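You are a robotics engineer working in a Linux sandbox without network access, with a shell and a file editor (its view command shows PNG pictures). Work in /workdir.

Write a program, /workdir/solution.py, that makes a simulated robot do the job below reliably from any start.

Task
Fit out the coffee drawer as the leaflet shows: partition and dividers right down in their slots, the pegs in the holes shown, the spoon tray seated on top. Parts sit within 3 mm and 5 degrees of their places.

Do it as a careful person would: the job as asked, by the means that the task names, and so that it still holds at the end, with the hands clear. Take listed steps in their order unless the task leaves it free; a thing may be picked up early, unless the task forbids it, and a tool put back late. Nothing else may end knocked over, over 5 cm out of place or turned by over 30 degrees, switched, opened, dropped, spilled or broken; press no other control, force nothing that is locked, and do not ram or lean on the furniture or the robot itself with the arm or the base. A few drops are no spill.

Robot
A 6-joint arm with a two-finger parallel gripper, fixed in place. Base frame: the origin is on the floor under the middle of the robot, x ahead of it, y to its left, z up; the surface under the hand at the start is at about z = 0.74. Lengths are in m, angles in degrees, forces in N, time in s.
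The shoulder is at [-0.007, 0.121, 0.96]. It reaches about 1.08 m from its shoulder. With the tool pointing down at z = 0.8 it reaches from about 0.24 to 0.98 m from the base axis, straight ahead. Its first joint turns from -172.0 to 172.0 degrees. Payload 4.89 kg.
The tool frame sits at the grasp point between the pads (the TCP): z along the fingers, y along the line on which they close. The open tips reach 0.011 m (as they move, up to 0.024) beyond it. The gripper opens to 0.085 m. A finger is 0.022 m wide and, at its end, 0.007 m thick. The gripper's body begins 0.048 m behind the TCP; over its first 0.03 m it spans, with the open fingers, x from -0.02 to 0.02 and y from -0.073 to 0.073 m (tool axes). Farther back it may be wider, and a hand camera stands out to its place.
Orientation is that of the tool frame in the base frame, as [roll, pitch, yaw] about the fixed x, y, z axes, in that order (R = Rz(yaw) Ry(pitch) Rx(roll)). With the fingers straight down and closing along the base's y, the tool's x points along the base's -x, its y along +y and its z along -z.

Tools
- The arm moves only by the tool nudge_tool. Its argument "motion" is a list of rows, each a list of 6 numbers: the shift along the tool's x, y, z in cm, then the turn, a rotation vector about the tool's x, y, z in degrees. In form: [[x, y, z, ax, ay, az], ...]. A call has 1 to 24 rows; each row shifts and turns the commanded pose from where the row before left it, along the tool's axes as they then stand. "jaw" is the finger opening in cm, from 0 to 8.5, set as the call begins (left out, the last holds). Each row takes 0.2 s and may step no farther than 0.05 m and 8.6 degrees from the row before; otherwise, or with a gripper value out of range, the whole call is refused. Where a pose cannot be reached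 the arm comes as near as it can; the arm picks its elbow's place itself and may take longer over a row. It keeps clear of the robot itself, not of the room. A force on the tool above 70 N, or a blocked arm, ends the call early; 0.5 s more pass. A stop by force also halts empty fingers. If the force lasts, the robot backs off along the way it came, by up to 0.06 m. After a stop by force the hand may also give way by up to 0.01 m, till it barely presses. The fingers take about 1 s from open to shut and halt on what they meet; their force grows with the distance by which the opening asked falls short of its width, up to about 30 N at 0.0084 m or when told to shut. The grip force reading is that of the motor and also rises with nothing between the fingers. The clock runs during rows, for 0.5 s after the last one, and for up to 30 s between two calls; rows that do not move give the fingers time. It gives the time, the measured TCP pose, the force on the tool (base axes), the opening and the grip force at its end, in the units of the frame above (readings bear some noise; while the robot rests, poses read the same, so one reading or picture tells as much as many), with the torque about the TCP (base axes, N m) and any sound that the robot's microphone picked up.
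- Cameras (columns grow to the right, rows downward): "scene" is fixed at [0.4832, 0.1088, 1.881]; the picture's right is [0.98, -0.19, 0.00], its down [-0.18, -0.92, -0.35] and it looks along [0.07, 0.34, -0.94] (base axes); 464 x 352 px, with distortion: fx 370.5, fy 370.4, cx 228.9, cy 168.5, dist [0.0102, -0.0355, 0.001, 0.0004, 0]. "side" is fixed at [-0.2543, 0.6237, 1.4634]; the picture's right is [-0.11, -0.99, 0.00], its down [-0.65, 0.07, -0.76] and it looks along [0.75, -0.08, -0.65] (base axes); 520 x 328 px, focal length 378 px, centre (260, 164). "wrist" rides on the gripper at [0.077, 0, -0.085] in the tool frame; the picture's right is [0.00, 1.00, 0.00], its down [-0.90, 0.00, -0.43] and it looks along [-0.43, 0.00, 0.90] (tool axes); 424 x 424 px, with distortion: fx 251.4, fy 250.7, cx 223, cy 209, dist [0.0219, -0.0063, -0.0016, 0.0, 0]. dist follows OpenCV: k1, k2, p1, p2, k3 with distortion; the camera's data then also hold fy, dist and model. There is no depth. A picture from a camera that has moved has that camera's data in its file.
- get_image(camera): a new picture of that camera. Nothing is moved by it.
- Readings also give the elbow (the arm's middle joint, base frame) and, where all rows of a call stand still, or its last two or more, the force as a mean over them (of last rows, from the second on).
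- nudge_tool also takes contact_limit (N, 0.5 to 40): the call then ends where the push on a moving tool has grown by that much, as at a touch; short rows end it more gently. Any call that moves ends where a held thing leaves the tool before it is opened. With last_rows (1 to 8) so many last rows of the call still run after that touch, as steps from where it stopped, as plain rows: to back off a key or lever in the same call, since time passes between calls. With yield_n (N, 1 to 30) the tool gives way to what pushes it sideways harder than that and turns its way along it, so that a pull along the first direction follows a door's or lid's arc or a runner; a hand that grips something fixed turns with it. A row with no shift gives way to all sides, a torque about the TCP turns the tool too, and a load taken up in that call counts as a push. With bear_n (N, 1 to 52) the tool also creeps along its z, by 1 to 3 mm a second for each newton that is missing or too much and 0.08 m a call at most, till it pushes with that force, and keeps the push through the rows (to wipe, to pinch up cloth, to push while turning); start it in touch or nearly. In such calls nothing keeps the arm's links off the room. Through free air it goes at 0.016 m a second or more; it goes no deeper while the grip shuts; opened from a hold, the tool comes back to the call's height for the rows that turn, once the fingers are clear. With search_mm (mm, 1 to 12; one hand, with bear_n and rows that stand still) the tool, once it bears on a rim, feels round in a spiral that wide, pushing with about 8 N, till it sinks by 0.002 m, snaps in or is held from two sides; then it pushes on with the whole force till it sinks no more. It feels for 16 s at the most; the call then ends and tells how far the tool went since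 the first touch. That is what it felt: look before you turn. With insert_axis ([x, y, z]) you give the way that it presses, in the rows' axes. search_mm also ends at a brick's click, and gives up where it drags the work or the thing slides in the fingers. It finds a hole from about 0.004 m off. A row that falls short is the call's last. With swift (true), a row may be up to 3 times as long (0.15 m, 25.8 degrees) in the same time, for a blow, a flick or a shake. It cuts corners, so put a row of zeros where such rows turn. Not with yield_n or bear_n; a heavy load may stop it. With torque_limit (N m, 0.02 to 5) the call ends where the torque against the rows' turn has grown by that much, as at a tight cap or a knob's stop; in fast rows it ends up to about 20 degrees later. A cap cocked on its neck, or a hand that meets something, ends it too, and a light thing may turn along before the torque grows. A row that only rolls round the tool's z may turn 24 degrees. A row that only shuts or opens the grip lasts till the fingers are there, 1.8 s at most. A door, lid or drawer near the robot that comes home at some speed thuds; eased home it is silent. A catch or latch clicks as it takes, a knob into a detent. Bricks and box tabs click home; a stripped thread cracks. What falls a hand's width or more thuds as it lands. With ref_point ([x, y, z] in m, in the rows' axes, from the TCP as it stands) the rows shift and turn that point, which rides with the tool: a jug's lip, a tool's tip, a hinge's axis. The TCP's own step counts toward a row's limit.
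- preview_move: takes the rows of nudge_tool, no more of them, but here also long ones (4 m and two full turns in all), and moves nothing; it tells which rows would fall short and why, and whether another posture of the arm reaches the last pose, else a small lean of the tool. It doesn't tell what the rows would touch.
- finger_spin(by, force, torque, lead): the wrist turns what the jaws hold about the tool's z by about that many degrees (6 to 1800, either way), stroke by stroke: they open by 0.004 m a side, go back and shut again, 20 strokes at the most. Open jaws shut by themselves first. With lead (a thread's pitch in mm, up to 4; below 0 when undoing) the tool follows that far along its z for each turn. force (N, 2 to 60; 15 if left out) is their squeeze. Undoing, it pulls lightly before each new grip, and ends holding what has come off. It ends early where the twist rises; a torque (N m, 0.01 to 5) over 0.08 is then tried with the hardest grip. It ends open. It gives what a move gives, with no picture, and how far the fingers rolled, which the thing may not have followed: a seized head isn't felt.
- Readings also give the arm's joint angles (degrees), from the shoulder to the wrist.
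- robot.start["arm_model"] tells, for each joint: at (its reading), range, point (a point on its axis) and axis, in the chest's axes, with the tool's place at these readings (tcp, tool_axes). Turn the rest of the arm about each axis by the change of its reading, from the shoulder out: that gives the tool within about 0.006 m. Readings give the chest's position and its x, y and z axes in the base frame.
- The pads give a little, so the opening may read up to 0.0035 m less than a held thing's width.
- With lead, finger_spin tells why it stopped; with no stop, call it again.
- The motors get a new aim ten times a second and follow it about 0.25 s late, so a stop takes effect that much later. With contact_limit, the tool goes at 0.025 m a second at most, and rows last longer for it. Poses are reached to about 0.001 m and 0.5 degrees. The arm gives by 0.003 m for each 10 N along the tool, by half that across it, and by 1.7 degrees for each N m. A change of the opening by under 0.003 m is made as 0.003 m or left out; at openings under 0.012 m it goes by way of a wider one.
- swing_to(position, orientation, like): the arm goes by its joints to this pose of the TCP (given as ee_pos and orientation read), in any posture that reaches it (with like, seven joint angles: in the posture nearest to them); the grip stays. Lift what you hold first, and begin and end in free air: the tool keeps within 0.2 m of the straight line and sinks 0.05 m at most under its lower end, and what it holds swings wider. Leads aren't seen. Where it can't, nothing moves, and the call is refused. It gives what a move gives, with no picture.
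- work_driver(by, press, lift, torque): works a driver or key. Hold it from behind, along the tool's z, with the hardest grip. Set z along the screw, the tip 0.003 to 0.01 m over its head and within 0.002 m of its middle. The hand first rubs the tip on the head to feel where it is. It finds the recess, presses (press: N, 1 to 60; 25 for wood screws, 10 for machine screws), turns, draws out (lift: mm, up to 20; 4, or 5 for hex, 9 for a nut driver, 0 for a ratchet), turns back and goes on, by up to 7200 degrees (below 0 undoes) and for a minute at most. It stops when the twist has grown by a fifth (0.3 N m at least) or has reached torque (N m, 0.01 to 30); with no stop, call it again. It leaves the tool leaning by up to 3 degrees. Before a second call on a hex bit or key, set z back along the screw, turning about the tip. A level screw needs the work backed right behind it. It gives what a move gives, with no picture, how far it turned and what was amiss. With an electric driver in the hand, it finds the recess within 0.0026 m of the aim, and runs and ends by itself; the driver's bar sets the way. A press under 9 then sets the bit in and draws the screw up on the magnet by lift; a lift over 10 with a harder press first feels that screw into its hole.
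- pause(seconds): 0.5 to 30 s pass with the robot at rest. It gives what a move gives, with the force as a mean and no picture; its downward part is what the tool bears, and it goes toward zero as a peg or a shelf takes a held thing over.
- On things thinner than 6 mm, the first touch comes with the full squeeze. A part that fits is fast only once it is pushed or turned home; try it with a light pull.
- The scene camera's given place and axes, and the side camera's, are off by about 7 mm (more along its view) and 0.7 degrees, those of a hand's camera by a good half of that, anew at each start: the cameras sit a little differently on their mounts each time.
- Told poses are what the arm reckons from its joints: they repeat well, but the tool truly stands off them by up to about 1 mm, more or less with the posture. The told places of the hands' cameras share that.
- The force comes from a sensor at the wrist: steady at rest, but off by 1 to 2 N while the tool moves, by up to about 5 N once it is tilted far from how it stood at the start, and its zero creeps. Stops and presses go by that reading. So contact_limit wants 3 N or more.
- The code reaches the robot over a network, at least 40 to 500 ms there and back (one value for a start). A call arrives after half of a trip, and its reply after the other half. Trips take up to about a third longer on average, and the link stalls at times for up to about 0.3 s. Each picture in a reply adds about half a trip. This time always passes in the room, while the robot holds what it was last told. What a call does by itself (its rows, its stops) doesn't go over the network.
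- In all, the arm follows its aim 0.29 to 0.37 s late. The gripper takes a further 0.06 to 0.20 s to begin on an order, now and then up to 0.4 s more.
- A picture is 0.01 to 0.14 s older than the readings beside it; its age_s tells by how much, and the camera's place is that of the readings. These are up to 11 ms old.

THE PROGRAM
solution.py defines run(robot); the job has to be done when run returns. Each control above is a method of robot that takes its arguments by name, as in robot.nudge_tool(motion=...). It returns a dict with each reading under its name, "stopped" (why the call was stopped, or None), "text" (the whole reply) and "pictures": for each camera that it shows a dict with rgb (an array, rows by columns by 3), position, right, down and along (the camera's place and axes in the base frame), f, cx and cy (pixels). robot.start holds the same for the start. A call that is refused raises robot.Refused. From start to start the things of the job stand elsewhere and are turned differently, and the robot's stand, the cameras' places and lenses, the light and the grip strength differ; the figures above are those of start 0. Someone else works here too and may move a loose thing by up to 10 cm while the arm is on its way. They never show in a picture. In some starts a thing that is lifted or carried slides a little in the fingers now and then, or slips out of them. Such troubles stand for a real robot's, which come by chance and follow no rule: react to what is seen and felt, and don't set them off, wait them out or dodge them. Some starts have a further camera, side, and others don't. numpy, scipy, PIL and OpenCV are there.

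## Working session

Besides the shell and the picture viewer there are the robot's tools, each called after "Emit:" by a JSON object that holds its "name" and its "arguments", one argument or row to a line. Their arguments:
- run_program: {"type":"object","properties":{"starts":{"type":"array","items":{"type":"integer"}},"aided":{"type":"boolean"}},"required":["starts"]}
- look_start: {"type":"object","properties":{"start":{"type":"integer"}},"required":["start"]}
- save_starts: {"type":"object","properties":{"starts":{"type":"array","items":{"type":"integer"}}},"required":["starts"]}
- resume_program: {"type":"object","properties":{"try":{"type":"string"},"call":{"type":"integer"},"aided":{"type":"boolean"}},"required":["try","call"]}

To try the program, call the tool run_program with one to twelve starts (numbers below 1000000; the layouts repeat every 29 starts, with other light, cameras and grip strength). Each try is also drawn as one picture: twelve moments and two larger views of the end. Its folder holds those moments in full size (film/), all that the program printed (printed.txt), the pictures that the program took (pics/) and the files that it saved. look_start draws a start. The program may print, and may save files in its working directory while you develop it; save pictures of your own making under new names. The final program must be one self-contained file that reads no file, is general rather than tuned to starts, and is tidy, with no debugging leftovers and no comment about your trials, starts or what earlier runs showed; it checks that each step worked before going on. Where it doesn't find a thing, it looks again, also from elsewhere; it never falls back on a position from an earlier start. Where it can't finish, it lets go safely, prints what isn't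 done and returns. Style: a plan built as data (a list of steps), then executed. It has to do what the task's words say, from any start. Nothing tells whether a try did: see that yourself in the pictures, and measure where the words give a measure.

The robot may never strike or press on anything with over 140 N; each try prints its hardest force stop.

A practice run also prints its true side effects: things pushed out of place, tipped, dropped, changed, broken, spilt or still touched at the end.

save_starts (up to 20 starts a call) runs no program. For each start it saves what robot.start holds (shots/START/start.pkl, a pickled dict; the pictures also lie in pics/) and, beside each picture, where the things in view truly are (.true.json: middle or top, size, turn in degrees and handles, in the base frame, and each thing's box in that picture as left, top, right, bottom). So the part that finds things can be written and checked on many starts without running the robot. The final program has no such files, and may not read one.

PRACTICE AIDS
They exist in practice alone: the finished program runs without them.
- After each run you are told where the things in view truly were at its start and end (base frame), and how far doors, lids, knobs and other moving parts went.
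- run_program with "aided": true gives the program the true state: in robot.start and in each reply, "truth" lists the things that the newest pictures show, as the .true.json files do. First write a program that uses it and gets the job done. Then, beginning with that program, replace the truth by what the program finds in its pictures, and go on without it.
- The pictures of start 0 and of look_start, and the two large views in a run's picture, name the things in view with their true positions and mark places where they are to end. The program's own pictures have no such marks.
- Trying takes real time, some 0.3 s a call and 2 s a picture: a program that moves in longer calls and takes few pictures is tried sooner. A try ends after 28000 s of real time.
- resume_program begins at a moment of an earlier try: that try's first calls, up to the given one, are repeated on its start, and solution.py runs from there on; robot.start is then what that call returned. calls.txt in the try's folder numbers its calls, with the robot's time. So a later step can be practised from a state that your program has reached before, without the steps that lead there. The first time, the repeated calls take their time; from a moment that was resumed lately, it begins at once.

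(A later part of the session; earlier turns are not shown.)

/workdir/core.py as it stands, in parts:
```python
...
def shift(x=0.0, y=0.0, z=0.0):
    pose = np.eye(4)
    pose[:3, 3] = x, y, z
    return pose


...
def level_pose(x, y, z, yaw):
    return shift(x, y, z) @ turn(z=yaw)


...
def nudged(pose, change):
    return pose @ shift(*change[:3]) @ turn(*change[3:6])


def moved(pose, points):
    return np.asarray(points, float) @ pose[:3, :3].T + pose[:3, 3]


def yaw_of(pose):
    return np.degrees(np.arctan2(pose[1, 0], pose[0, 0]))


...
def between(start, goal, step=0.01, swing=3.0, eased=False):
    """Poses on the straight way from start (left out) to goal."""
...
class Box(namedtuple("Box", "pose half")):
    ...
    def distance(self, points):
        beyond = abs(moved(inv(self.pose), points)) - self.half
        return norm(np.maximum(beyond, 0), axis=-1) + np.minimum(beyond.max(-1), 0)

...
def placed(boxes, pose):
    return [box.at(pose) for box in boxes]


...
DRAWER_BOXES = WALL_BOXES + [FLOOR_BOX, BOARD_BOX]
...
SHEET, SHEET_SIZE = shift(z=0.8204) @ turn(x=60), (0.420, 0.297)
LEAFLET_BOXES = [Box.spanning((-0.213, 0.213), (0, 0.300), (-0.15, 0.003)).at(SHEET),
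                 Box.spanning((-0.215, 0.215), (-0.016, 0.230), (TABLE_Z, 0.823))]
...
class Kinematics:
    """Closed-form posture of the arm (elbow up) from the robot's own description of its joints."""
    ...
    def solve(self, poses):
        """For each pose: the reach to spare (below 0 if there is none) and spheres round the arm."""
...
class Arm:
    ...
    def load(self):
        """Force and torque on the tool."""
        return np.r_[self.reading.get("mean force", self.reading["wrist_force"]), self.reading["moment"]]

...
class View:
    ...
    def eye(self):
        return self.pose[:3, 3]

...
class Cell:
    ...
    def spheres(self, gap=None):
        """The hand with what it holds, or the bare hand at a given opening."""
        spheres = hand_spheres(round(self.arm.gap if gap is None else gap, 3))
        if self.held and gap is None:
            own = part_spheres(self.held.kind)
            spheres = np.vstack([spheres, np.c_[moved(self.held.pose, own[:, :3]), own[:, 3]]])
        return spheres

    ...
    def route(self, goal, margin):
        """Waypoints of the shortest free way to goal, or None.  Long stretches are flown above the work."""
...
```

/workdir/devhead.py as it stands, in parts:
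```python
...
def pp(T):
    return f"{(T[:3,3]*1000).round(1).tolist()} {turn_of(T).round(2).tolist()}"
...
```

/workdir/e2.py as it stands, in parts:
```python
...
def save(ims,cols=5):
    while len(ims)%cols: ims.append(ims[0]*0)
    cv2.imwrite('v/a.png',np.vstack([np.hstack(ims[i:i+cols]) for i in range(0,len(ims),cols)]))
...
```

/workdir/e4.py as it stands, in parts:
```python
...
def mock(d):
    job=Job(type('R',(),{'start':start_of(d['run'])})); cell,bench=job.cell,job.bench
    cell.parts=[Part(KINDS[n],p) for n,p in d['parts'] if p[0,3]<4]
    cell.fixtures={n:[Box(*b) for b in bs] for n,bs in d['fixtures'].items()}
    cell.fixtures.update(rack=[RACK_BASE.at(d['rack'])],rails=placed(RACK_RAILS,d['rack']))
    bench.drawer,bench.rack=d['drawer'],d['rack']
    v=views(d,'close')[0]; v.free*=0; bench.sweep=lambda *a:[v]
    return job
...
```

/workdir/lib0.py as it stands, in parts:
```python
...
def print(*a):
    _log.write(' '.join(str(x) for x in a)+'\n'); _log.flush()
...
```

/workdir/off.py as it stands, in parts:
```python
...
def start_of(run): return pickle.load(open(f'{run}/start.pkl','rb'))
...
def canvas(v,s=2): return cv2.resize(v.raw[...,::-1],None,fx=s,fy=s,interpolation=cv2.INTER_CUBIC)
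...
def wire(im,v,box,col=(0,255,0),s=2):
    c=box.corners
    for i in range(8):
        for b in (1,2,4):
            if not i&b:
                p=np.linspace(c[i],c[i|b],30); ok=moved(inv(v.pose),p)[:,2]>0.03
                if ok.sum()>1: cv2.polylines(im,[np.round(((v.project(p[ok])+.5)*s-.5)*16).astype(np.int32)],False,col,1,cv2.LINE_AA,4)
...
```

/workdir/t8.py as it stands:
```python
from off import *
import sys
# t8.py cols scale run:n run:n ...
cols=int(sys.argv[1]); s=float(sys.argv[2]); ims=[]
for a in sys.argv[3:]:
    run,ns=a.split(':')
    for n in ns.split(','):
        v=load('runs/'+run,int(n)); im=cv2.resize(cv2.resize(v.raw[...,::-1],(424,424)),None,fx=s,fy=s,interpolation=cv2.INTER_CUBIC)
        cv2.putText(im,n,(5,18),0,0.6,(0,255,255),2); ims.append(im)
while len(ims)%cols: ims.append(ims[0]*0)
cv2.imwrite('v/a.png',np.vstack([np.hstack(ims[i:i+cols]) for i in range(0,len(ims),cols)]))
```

View /workdir/v/a.png

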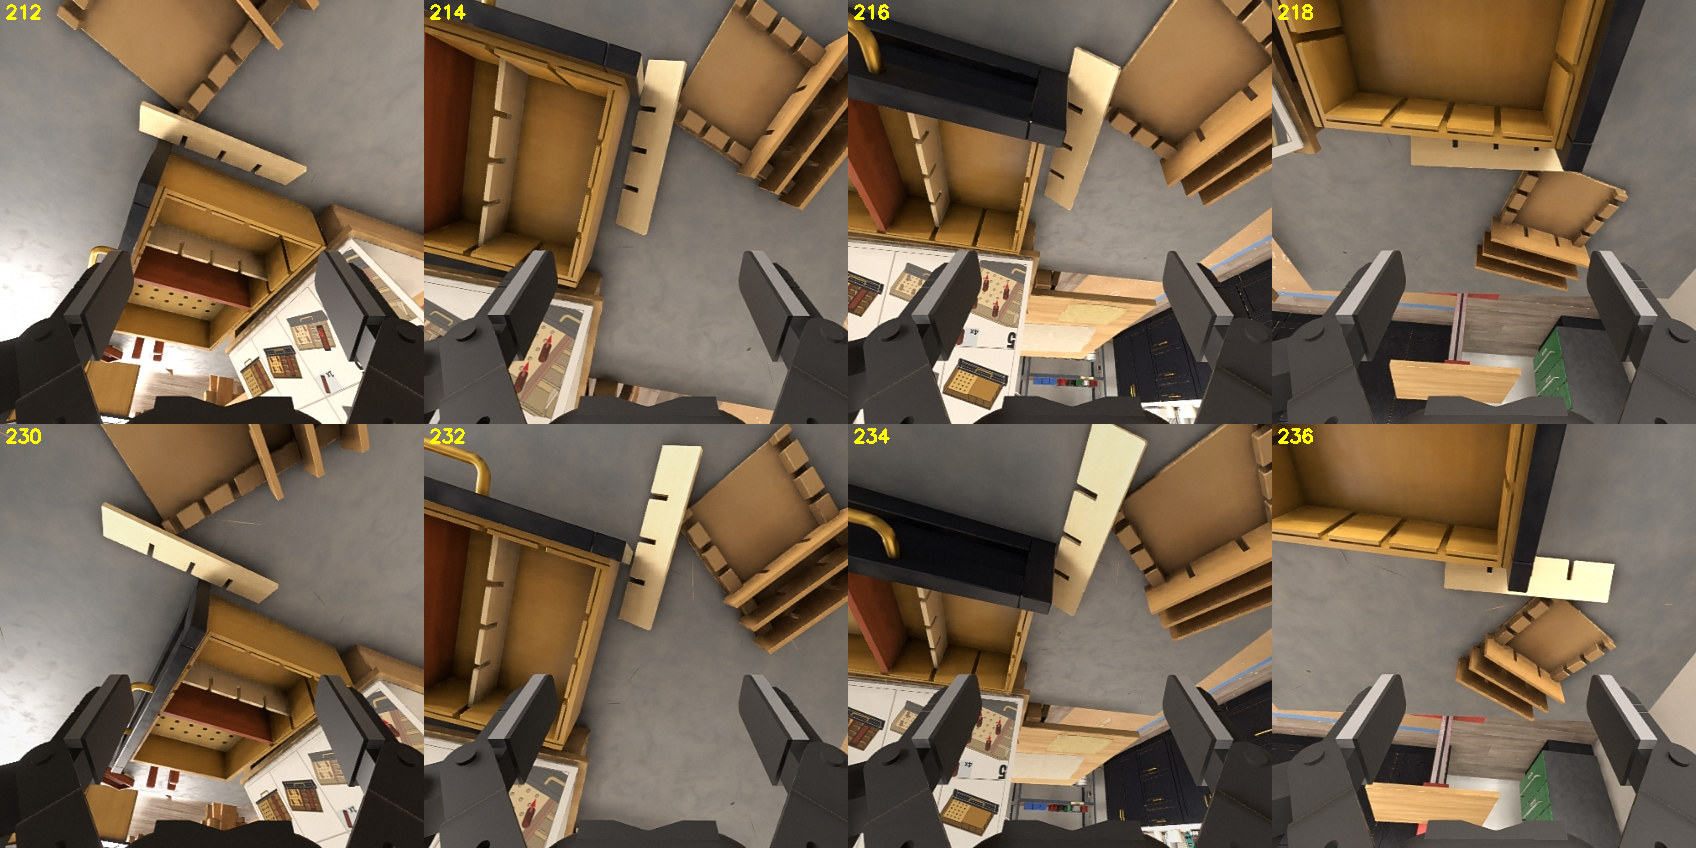

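```bash
cd /workdir; ls runs/035_start2 | grep -E "^v1[2-3]" | tr '\n' ' '; L=$(ls runs/035_start2 | grep -E "^v1(2[4-9]|3[0-2])" | sed 's/v//;s/.pkl//' | head -4 | paste -sd,); python3 t8.py 4 1 035_start2:$L,180,182,184,186,372,374,376,378
```

```text
v121.pkl v123.pkl v126.pkl v128.pkl v130.pkl v132.pkl v134.pkl 
```

View /workdir/v/a.png

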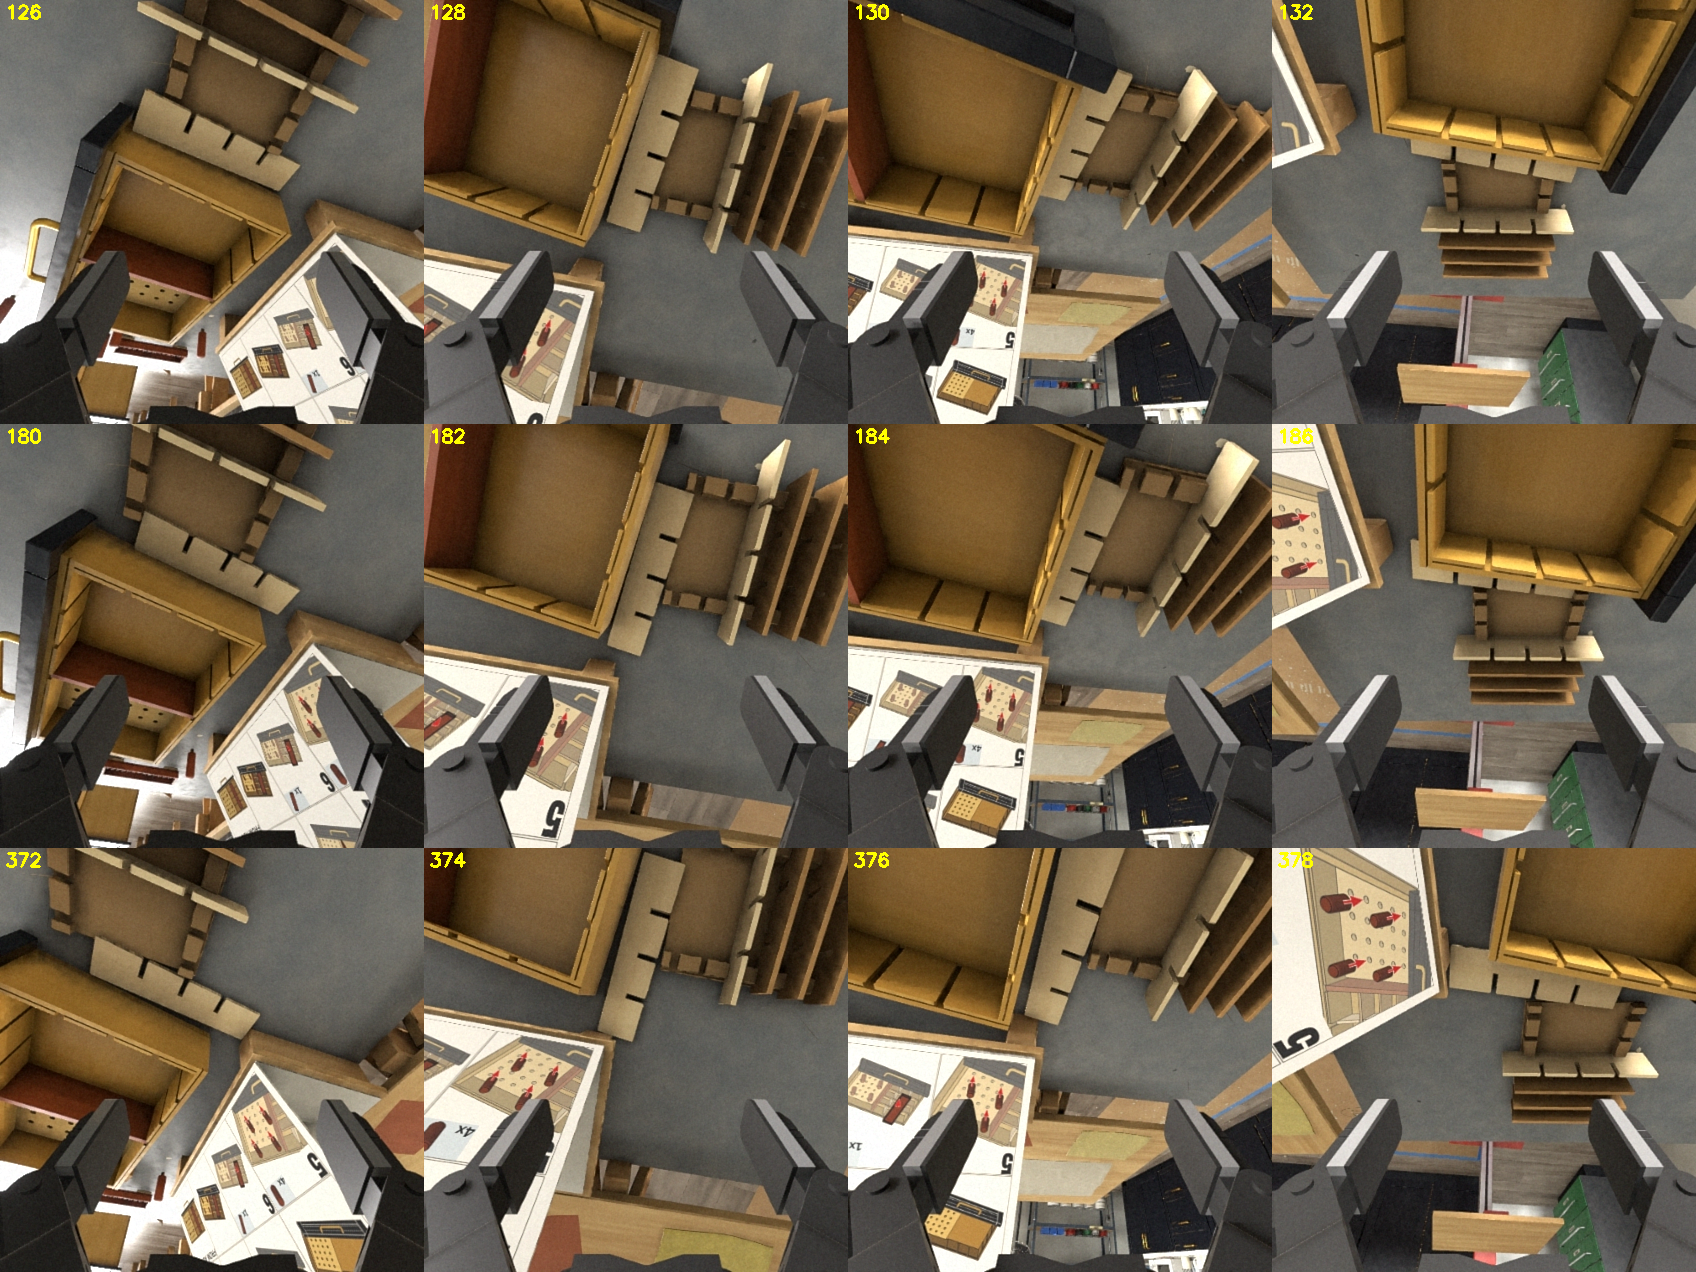

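```bash
cd /workdir; python3 - <<'E'
import pickle,glob
last=None
for f in sorted(glob.glob('runs/035_start4/v*.pkl')):
    t=[x for x in (pickle.load(open(f,'rb'))['truth'] or []) if x['name']=='leaflet']
    if t:
        c=(t[0]['centre'],t[0]['yaw'])
        if c!=last: print(prev if last else '',f,c)
        last=c; prev=f
E
```

```text
 runs/035_start4/v005.pkl ([0.681, 0.645, 0.949], -37.0)
runs/035_start4/v393.pkl runs/035_start4/v409.pkl ([0.679, 0.648, 0.949], -37.0)
```

```bash
cd /workdir; awk '/^#393 /{f=1} f{print} /^#409 /{exit}' runs/035_start4/log.txt | sed -E 's/\{.mean force.*//; s/\{"joints.*//; s/STOP.*/STOP/' | cut -c1-215; grep -E "^(cal|loose|leaflet)" runs/035_start4/log.txt; python3 t8.py 3 1 035_start4:393,409,$(ls runs/035_start4 | grep -E "^v(39[4-9]|40[0-8])" | sed 's/v//;s/.pkl//' | head -1)
```

```text
#393 image wrist
seen peg [0.1, -1.0, 0.0] [0.0, 0.0, 0.0] 0.8276 96
#394 nudge rows=13 {'contact_limit': 6} t=852.2 p=[0.8442, 0.4337, 0.8038] o=[179.9, 0.0, -55.6] F=[0.4, -0.3, 0.7] M=[0.06, 0.04, 0.0] gap=0.0443 g=0.0 J=[20.3, 69.9, 0.0, 28.8, 98.6, 90.0, -104.1]  
#395 nudge rows=1 {'jaw': 0.0} t=853.8 p=[0.8442, 0.4337, 0.8038] o=[179.9, 0.1, -55.6] F=[0.4, 0.2, -0.2] M=[-0.01, 0.01, 0.0] gap=0.0216 g=27.1 J=[20.3, 69.9, 0.0, 28.8, 98.6, 89.9, -104.1]  
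#396 nudge rows=3  t=855.2 p=[0.8442, 0.4336, 0.8333] o=[179.9, 0.1, -55.6] F=[-0.2, 0.1, -0.6] M=[0.01, -0.04, 0.0] gap=0.0216 g=26.5 J=[20.3, 68.9, 0.0, 26.6, 95.3, 89.9, -104.1]  
#397 nudge rows=24  t=861.1 p=[0.6238, 0.3336, 0.9389] o=[-179.8, 0.1, -166.5] F=[-0.2, 0.2, -0.5] M=[0.01, -0.04, 0.0] gap=0.0216 g=26.6 J=[18.9, 25.7, 0.0, 88.8, 114.6, 90.2, 5.3]  
#398 nudge rows=11  t=864.1 p=[0.5837, 0.3157, 0.858] o=[-180.0, 0.3, 169.4] F=[0.4, 0.7, -0.7] M=[-0.09, 0.05, 0.01] gap=0.0216 g=26.3 J=[18.5, 26.2, 0.0, 101.9, 128.3, 90.2, 29.1]  
#399 nudge rows=14 {'contact_limit': 4} t=866.8 p=[0.5842, 0.3159, 0.828] o=[-180.0, 0.3, 169.4] F=[-0.1, 0.6, 0.2] M=[-0.06, -0.03, 0.0] gap=0.0216 g=27.1 J=[18.5, 28.9, 0.0, 103.2, 132.3, 90.2, 29.1] STOP
#400 nudge rows=6 {'contact_limit': 4} t=868.0 p=[0.5841, 0.316, 0.828] o=[-180.0, 0.3, 169.4] F=[-0.2, 0.3, 0.1] M=[-0.01, -0.06, 0.01] gap=0.0216 g=26.6 J=[18.5, 28.9, 0.0, 103.2, 132.3, 90.2, 29.1] STOP
sound -0.2974
#401 nudge rows=3  t=869.4 p=[0.5835, 0.3161, 0.8525] o=[179.9, -0.2, 169.4] F=[0.1, 0.2, -1.0] M=[-0.01, 0.02, 0.0] gap=0.0216 g=26.7 J=[18.4, 26.7, 0.0, 102.0, 128.5, 89.8, 29.0]  
#402 nudge rows=3  t=870.8 p=[0.5853, 0.2937, 0.8529] o=[179.9, -0.2, 169.4] F=[0.1, 0.6, -0.2] M=[-0.06, 0.0, 0.01] gap=0.0216 g=26.8 J=[16.3, 25.6, 0.0, 103.7, 129.2, 89.8, 26.9]  
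#403 nudge rows=7 {'contact_limit': 6} t=873.0 p=[0.5851, 0.2936, 0.8368] o=[180.0, 0.3, 169.4] F=[-0.1, 0.2, -0.1] M=[-0.01, -0.04, 0.0] gap=0.0216 g=26.5 J=[16.4, 26.9, 0.0, 104.7, 131.9, 90.2, 27.0]  
#404 nudge rows=11 {'contact_limit': 5} t=875.4 p=[0.5852, 0.2935, 0.8167] o=[180.0, 0.3, 169.4] F=[0.2, 0.7, 0.4] M=[-0.06, -0.03, 0.01] gap=0.0216 g=26.7 J=[16.4, 28.8, 0.0, 105.5, 134.6, 90.2, 27.0] STOP
lowered [0, 0] -0.3021
#405 nudge rows=1 {'jaw': 4.4} t=876.8 p=[0.5852, 0.2935, 0.8167] o=[180.0, 0.3, 169.4] F=[-0.2, 0.6, -0.1] M=[-0.06, -0.03, 0.01] gap=0.0443 g=0.1 J=[16.4, 28.8, 0.0, 105.5, 134.6, 90.2, 27.0]  
#406 nudge rows=3  t=878.2 p=[0.5854, 0.2935, 0.8637] o=[180.0, 0.3, 169.4] F=[-0.2, 0.3, -0.8] M=[-0.03, -0.04, -0.01] gap=0.0443 g=0.0 J=[16.4, 24.5, 0.0, 103.5, 128.3, 90.2, 27.0]  
#407 nudge rows=24  t=883.9 p=[0.6088, 0.2699, 0.9625] o=[178.4, 21.3, -54.2] F=[0.2, -0.3, -0.5] M=[0.11, 0.05, -0.01] gap=0.0443 g=0.0 J=[6.4, 22.4, 0.0, 89.1, 99.2, 72.4, -121.6]  
#408 nudge rows=5  t=885.8 p=[0.6105, 0.2684, 0.9683] o=[180.0, 22.0, -45.7] F=[-0.4, -1.0, -0.9] M=[0.22, -0.01, -0.06] gap=0.0443 g=0.1 J=[6.4, 23.2, 0.0, 86.8, 96.1, 72.8, -130.0]  
#409 image wrist
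cal 7 [0.7, -2.9, 3.1] [0.26, -0.44, 0.07] [580.5, 361.0, 0.0] [-0.0, -0.0, -40.56] 0.2591
leaflet [-103.1, 184.2, 0.0] [0.0, 0.0, 3.35] 0.9228 0.6703
loose peg block [183.1, 22.9, 750.0] [0.0, 0.0, 93.56]
loose spoon tray [376.1, 15.9, 758.0] [0.0, 0.0, 60.42]
loose peg [148.1, -114.8, 780.0] [0.0, 0.0, 0.0]
loose peg [259.4, -49.6, 780.0] [0.0, 0.0, 0.0]
loose peg [152.5, 228.1, 780.0] [0.0, 0.0, 0.0]
loose peg [278.7, 65.5, 780.0] [0.0, 0.0, 0.0]Traceback (most recent call last):
  File "/workdir/t8.py", line 8, in <module>
    v=load('runs/'+run,int(n)); im=cv2.resize(cv2.resize(v.raw[...,::-1],(424,424)),None,fx=s,fy=s,interpolation=cv2.INTER_CUBIC)
                       ~~~^^^
ValueError: invalid literal for int() with base 10: ''
```

```bash
cd /workdir; grep -E "^#(389|390|391|392) " runs/035_start4/log.txt | cut -c1-120; cat > e8.py <<'E'
from e4 import *
job=mock(ALL[0]); cell,bench=job.cell,job.bench
K=cell.kinematics=Kinematics(start_of('runs/035_start4'))
D=level_pose(.5805,.361,0,-40.56); Lf=D@level_pose(-.1031,.1842,0,3.35)
print('leaflet model centre',moved(Lf@SHEET,(0,.1485,0)).round(4),yaw_of(Lf))
cell.fixtures=dict(drawer=placed(DRAWER_BOXES,D),leaflet=placed(LEAFLET_BOXES,Lf)); cell.parts=[]
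def T(p,o):
    t=shift(*p); t[:3,:3]=Rotation.from_euler('xyz',o,degrees=True).as_matrix(); return t
a=T([0.8442,0.4337,0.8038],[179.9,0,-55.6])
cell.arm.aim=shift(z=.03)@a; cell.arm.reading=dict(cell.arm.reading,finger_gap=0.022)
g=T([0.5837,0.3157,0.858],[-180.0,0.3,169.4])
way=cell.route(g,0.025) or cell.route(g,0.003)
chain=[a,cell.arm.aim,*way]
for w in chain: print(pp(inv(D)@w))
for p in np.concatenate([between(x,y,0.03,12) for x,y in zip(chain,chain[1:])])[:14]:
    sp,arm,r=K.solve(p[None]); s=cell.spheres(0.044)
    c=np.vstack([moved(p,s[:,:3]),arm[0]]); rr=np.r_[s[:,3],r]
    for b in cell.fixtures['leaflet']:
        d=b.distance(c)-rr; k=d.argmin(); print(round(d[k]*1000),k-len(s),moved(inv(Lf),c[k]).round(3),end=' | ')
    print()
E
python3 e8.py; python3 t8.py 2 2 035_start4:391,393
```

```text
#389 image wrist
#390 nudge rows=1 {'jaw': 4.4} t=839.8 p=[0.4844, 0.3757, 0.968] o=[179.9, 22.0, 144.2] F=[-0.7, 0.4, -0.6] M=[-0.05, -0
#391 nudge rows=24  t=845.5 p=[0.7676, 0.4103, 0.9102] o=[-176.3, 1.2, -75.9] F=[-0.3, 0.8, -0.7] M=[-0.09, -0.07, -0.02
#392 nudge rows=11  t=848.5 p=[0.8453, 0.4347, 0.8507] o=[179.9, -0.1, -55.6] F=[0.1, -0.3, -0.7] M=[0.07, 0.0, 0.0] gap
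leaflet model centre [0.6668 0.6271 0.949 ] -37.21
[153.1, 226.7, 803.8] [178.35, -23.54, -0.02]
[153.1, 226.7, 833.8] [178.35, -23.54, -0.02]
[139.1, 189.2, 883.8] [178.35, -23.54, -0.02]
[31.9, -32.3, 898.0] [-46.45, 173.6, 0.12]
[31.9, -32.3, 858.0] [-46.45, 173.6, 0.12]
16 -5 [0.258 0.028 0.941] | 21 -76 [0.238 0.003 0.841] | 
19 -76 [0.238 0.003 0.856] | 24 -115 [0.243 0.005 0.815] | 
22 -115 [ 0.237 -0.007  0.832] | 20 -115 [ 0.237 -0.007  0.832] | 
24 -21 [0.245 0.035 0.889] | 27 -115 [ 0.232 -0.019  0.849] | 
26 -21 [0.24  0.023 0.906] | 43 -115 [ 0.227 -0.031  0.865] | 
29 -60 [ 0.238 -0.001  0.866] | 45 -60 [ 0.238 -0.001  0.866] | 
40 -60 [ 0.233 -0.021  0.868] | 44 -60 [ 0.233 -0.021  0.868] | 
55 -60 [ 0.228 -0.041  0.869] | 50 -60 [ 0.228 -0.041  0.869] | 
73 -60 [ 0.222 -0.062  0.87 ] | 63 -60 [ 0.222 -0.062  0.87 ] | 
92 -60 [ 0.215 -0.085  0.871] | 80 -60 [ 0.215 -0.085  0.871] | 
112 -60 [ 0.207 -0.107  0.872] | 100 -60 [ 0.207 -0.107  0.872] | 
128 -115 [ 0.148 -0.124  0.873] | 115 -115 [ 0.148 -0.124  0.873] | 
141 -115 [ 0.14  -0.137  0.875] | 128 -115 [ 0.14  -0.137  0.875] | 
154 -115 [ 0.134 -0.151  0.876] | 141 -115 [ 0.134 -0.151  0.876] | Traceback (most recent call last):
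  File "/workdir/t8.py", line 8, in <module>
    v=load('runs/'+run,int(n)); im=cv2.resize(cv2.resize(v.raw[...,::-1],(424,424)),None,fx=s,fy=s,interpolation=cv2.INTER_CUBIC)
  File "/workdir/off.py", line 7, in load
    p=pickle.load(open(f'{run}/v{n:03d}.pkl','rb')); p['rgb']=cv2.imdecode(p['rgb'],1)
                  ~~~~^^^^^^^^^^^^^^^^^^^^^^^^^^^^
FileNotFoundError: [Errno 2] No such file or directory: 'runs/035_start4/v391.pkl'
```

View /workdir/runs/035_start4/film.png

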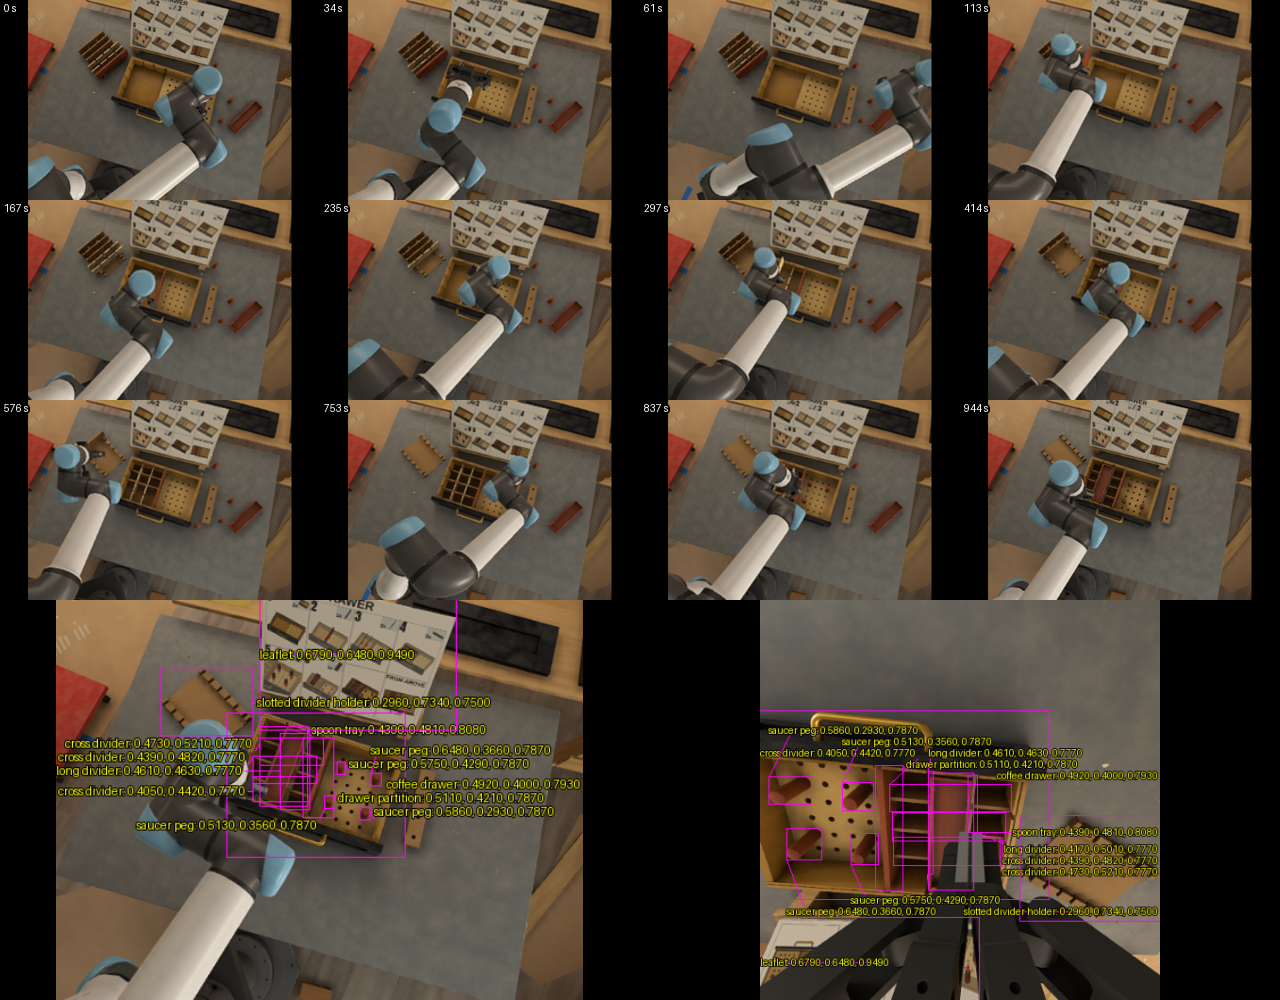

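```bash
cd /workdir; cat > e9.py <<'E'
from e4 import *
v=load('runs/035_start4',393); print([t for t in v.truth if t['name']=='leaflet'])
D=level_pose(.5805,.361,0,-40.56); Lf=D@level_pose(-.1031,.1842,0,3.35)
corr=nudged(np.eye(4),[.0007,-.0029,.0031,.26,-.44,.07])
import glob
ns=[int(f[-7:-4]) for f in sorted(glob.glob('runs/035_start4/v*.pkl'))]
ims=[]
for n in [393]+[n for n in ns if 14<n<36][::2][:5]:
    v=load('runs/035_start4',n,None,corr); im=canvas(v,1.5)
    for b in placed(LEAFLET_BOXES,Lf): wire(im,v,b,s=1.5)
    cv2.putText(im,str(n),(5,18),0,0.6,(0,255,255),2); ims.append(im)
save(ims,3)
E
python3 e9.py
```

```text
[{'name': 'leaflet', 'centre': [0.681, 0.645, 0.949], 'size': [0.42, 0.193, 0.265], 'yaw': -37.0, 'tilt': 0, 'foot_top_z': [0.816, 1.081]}]
```

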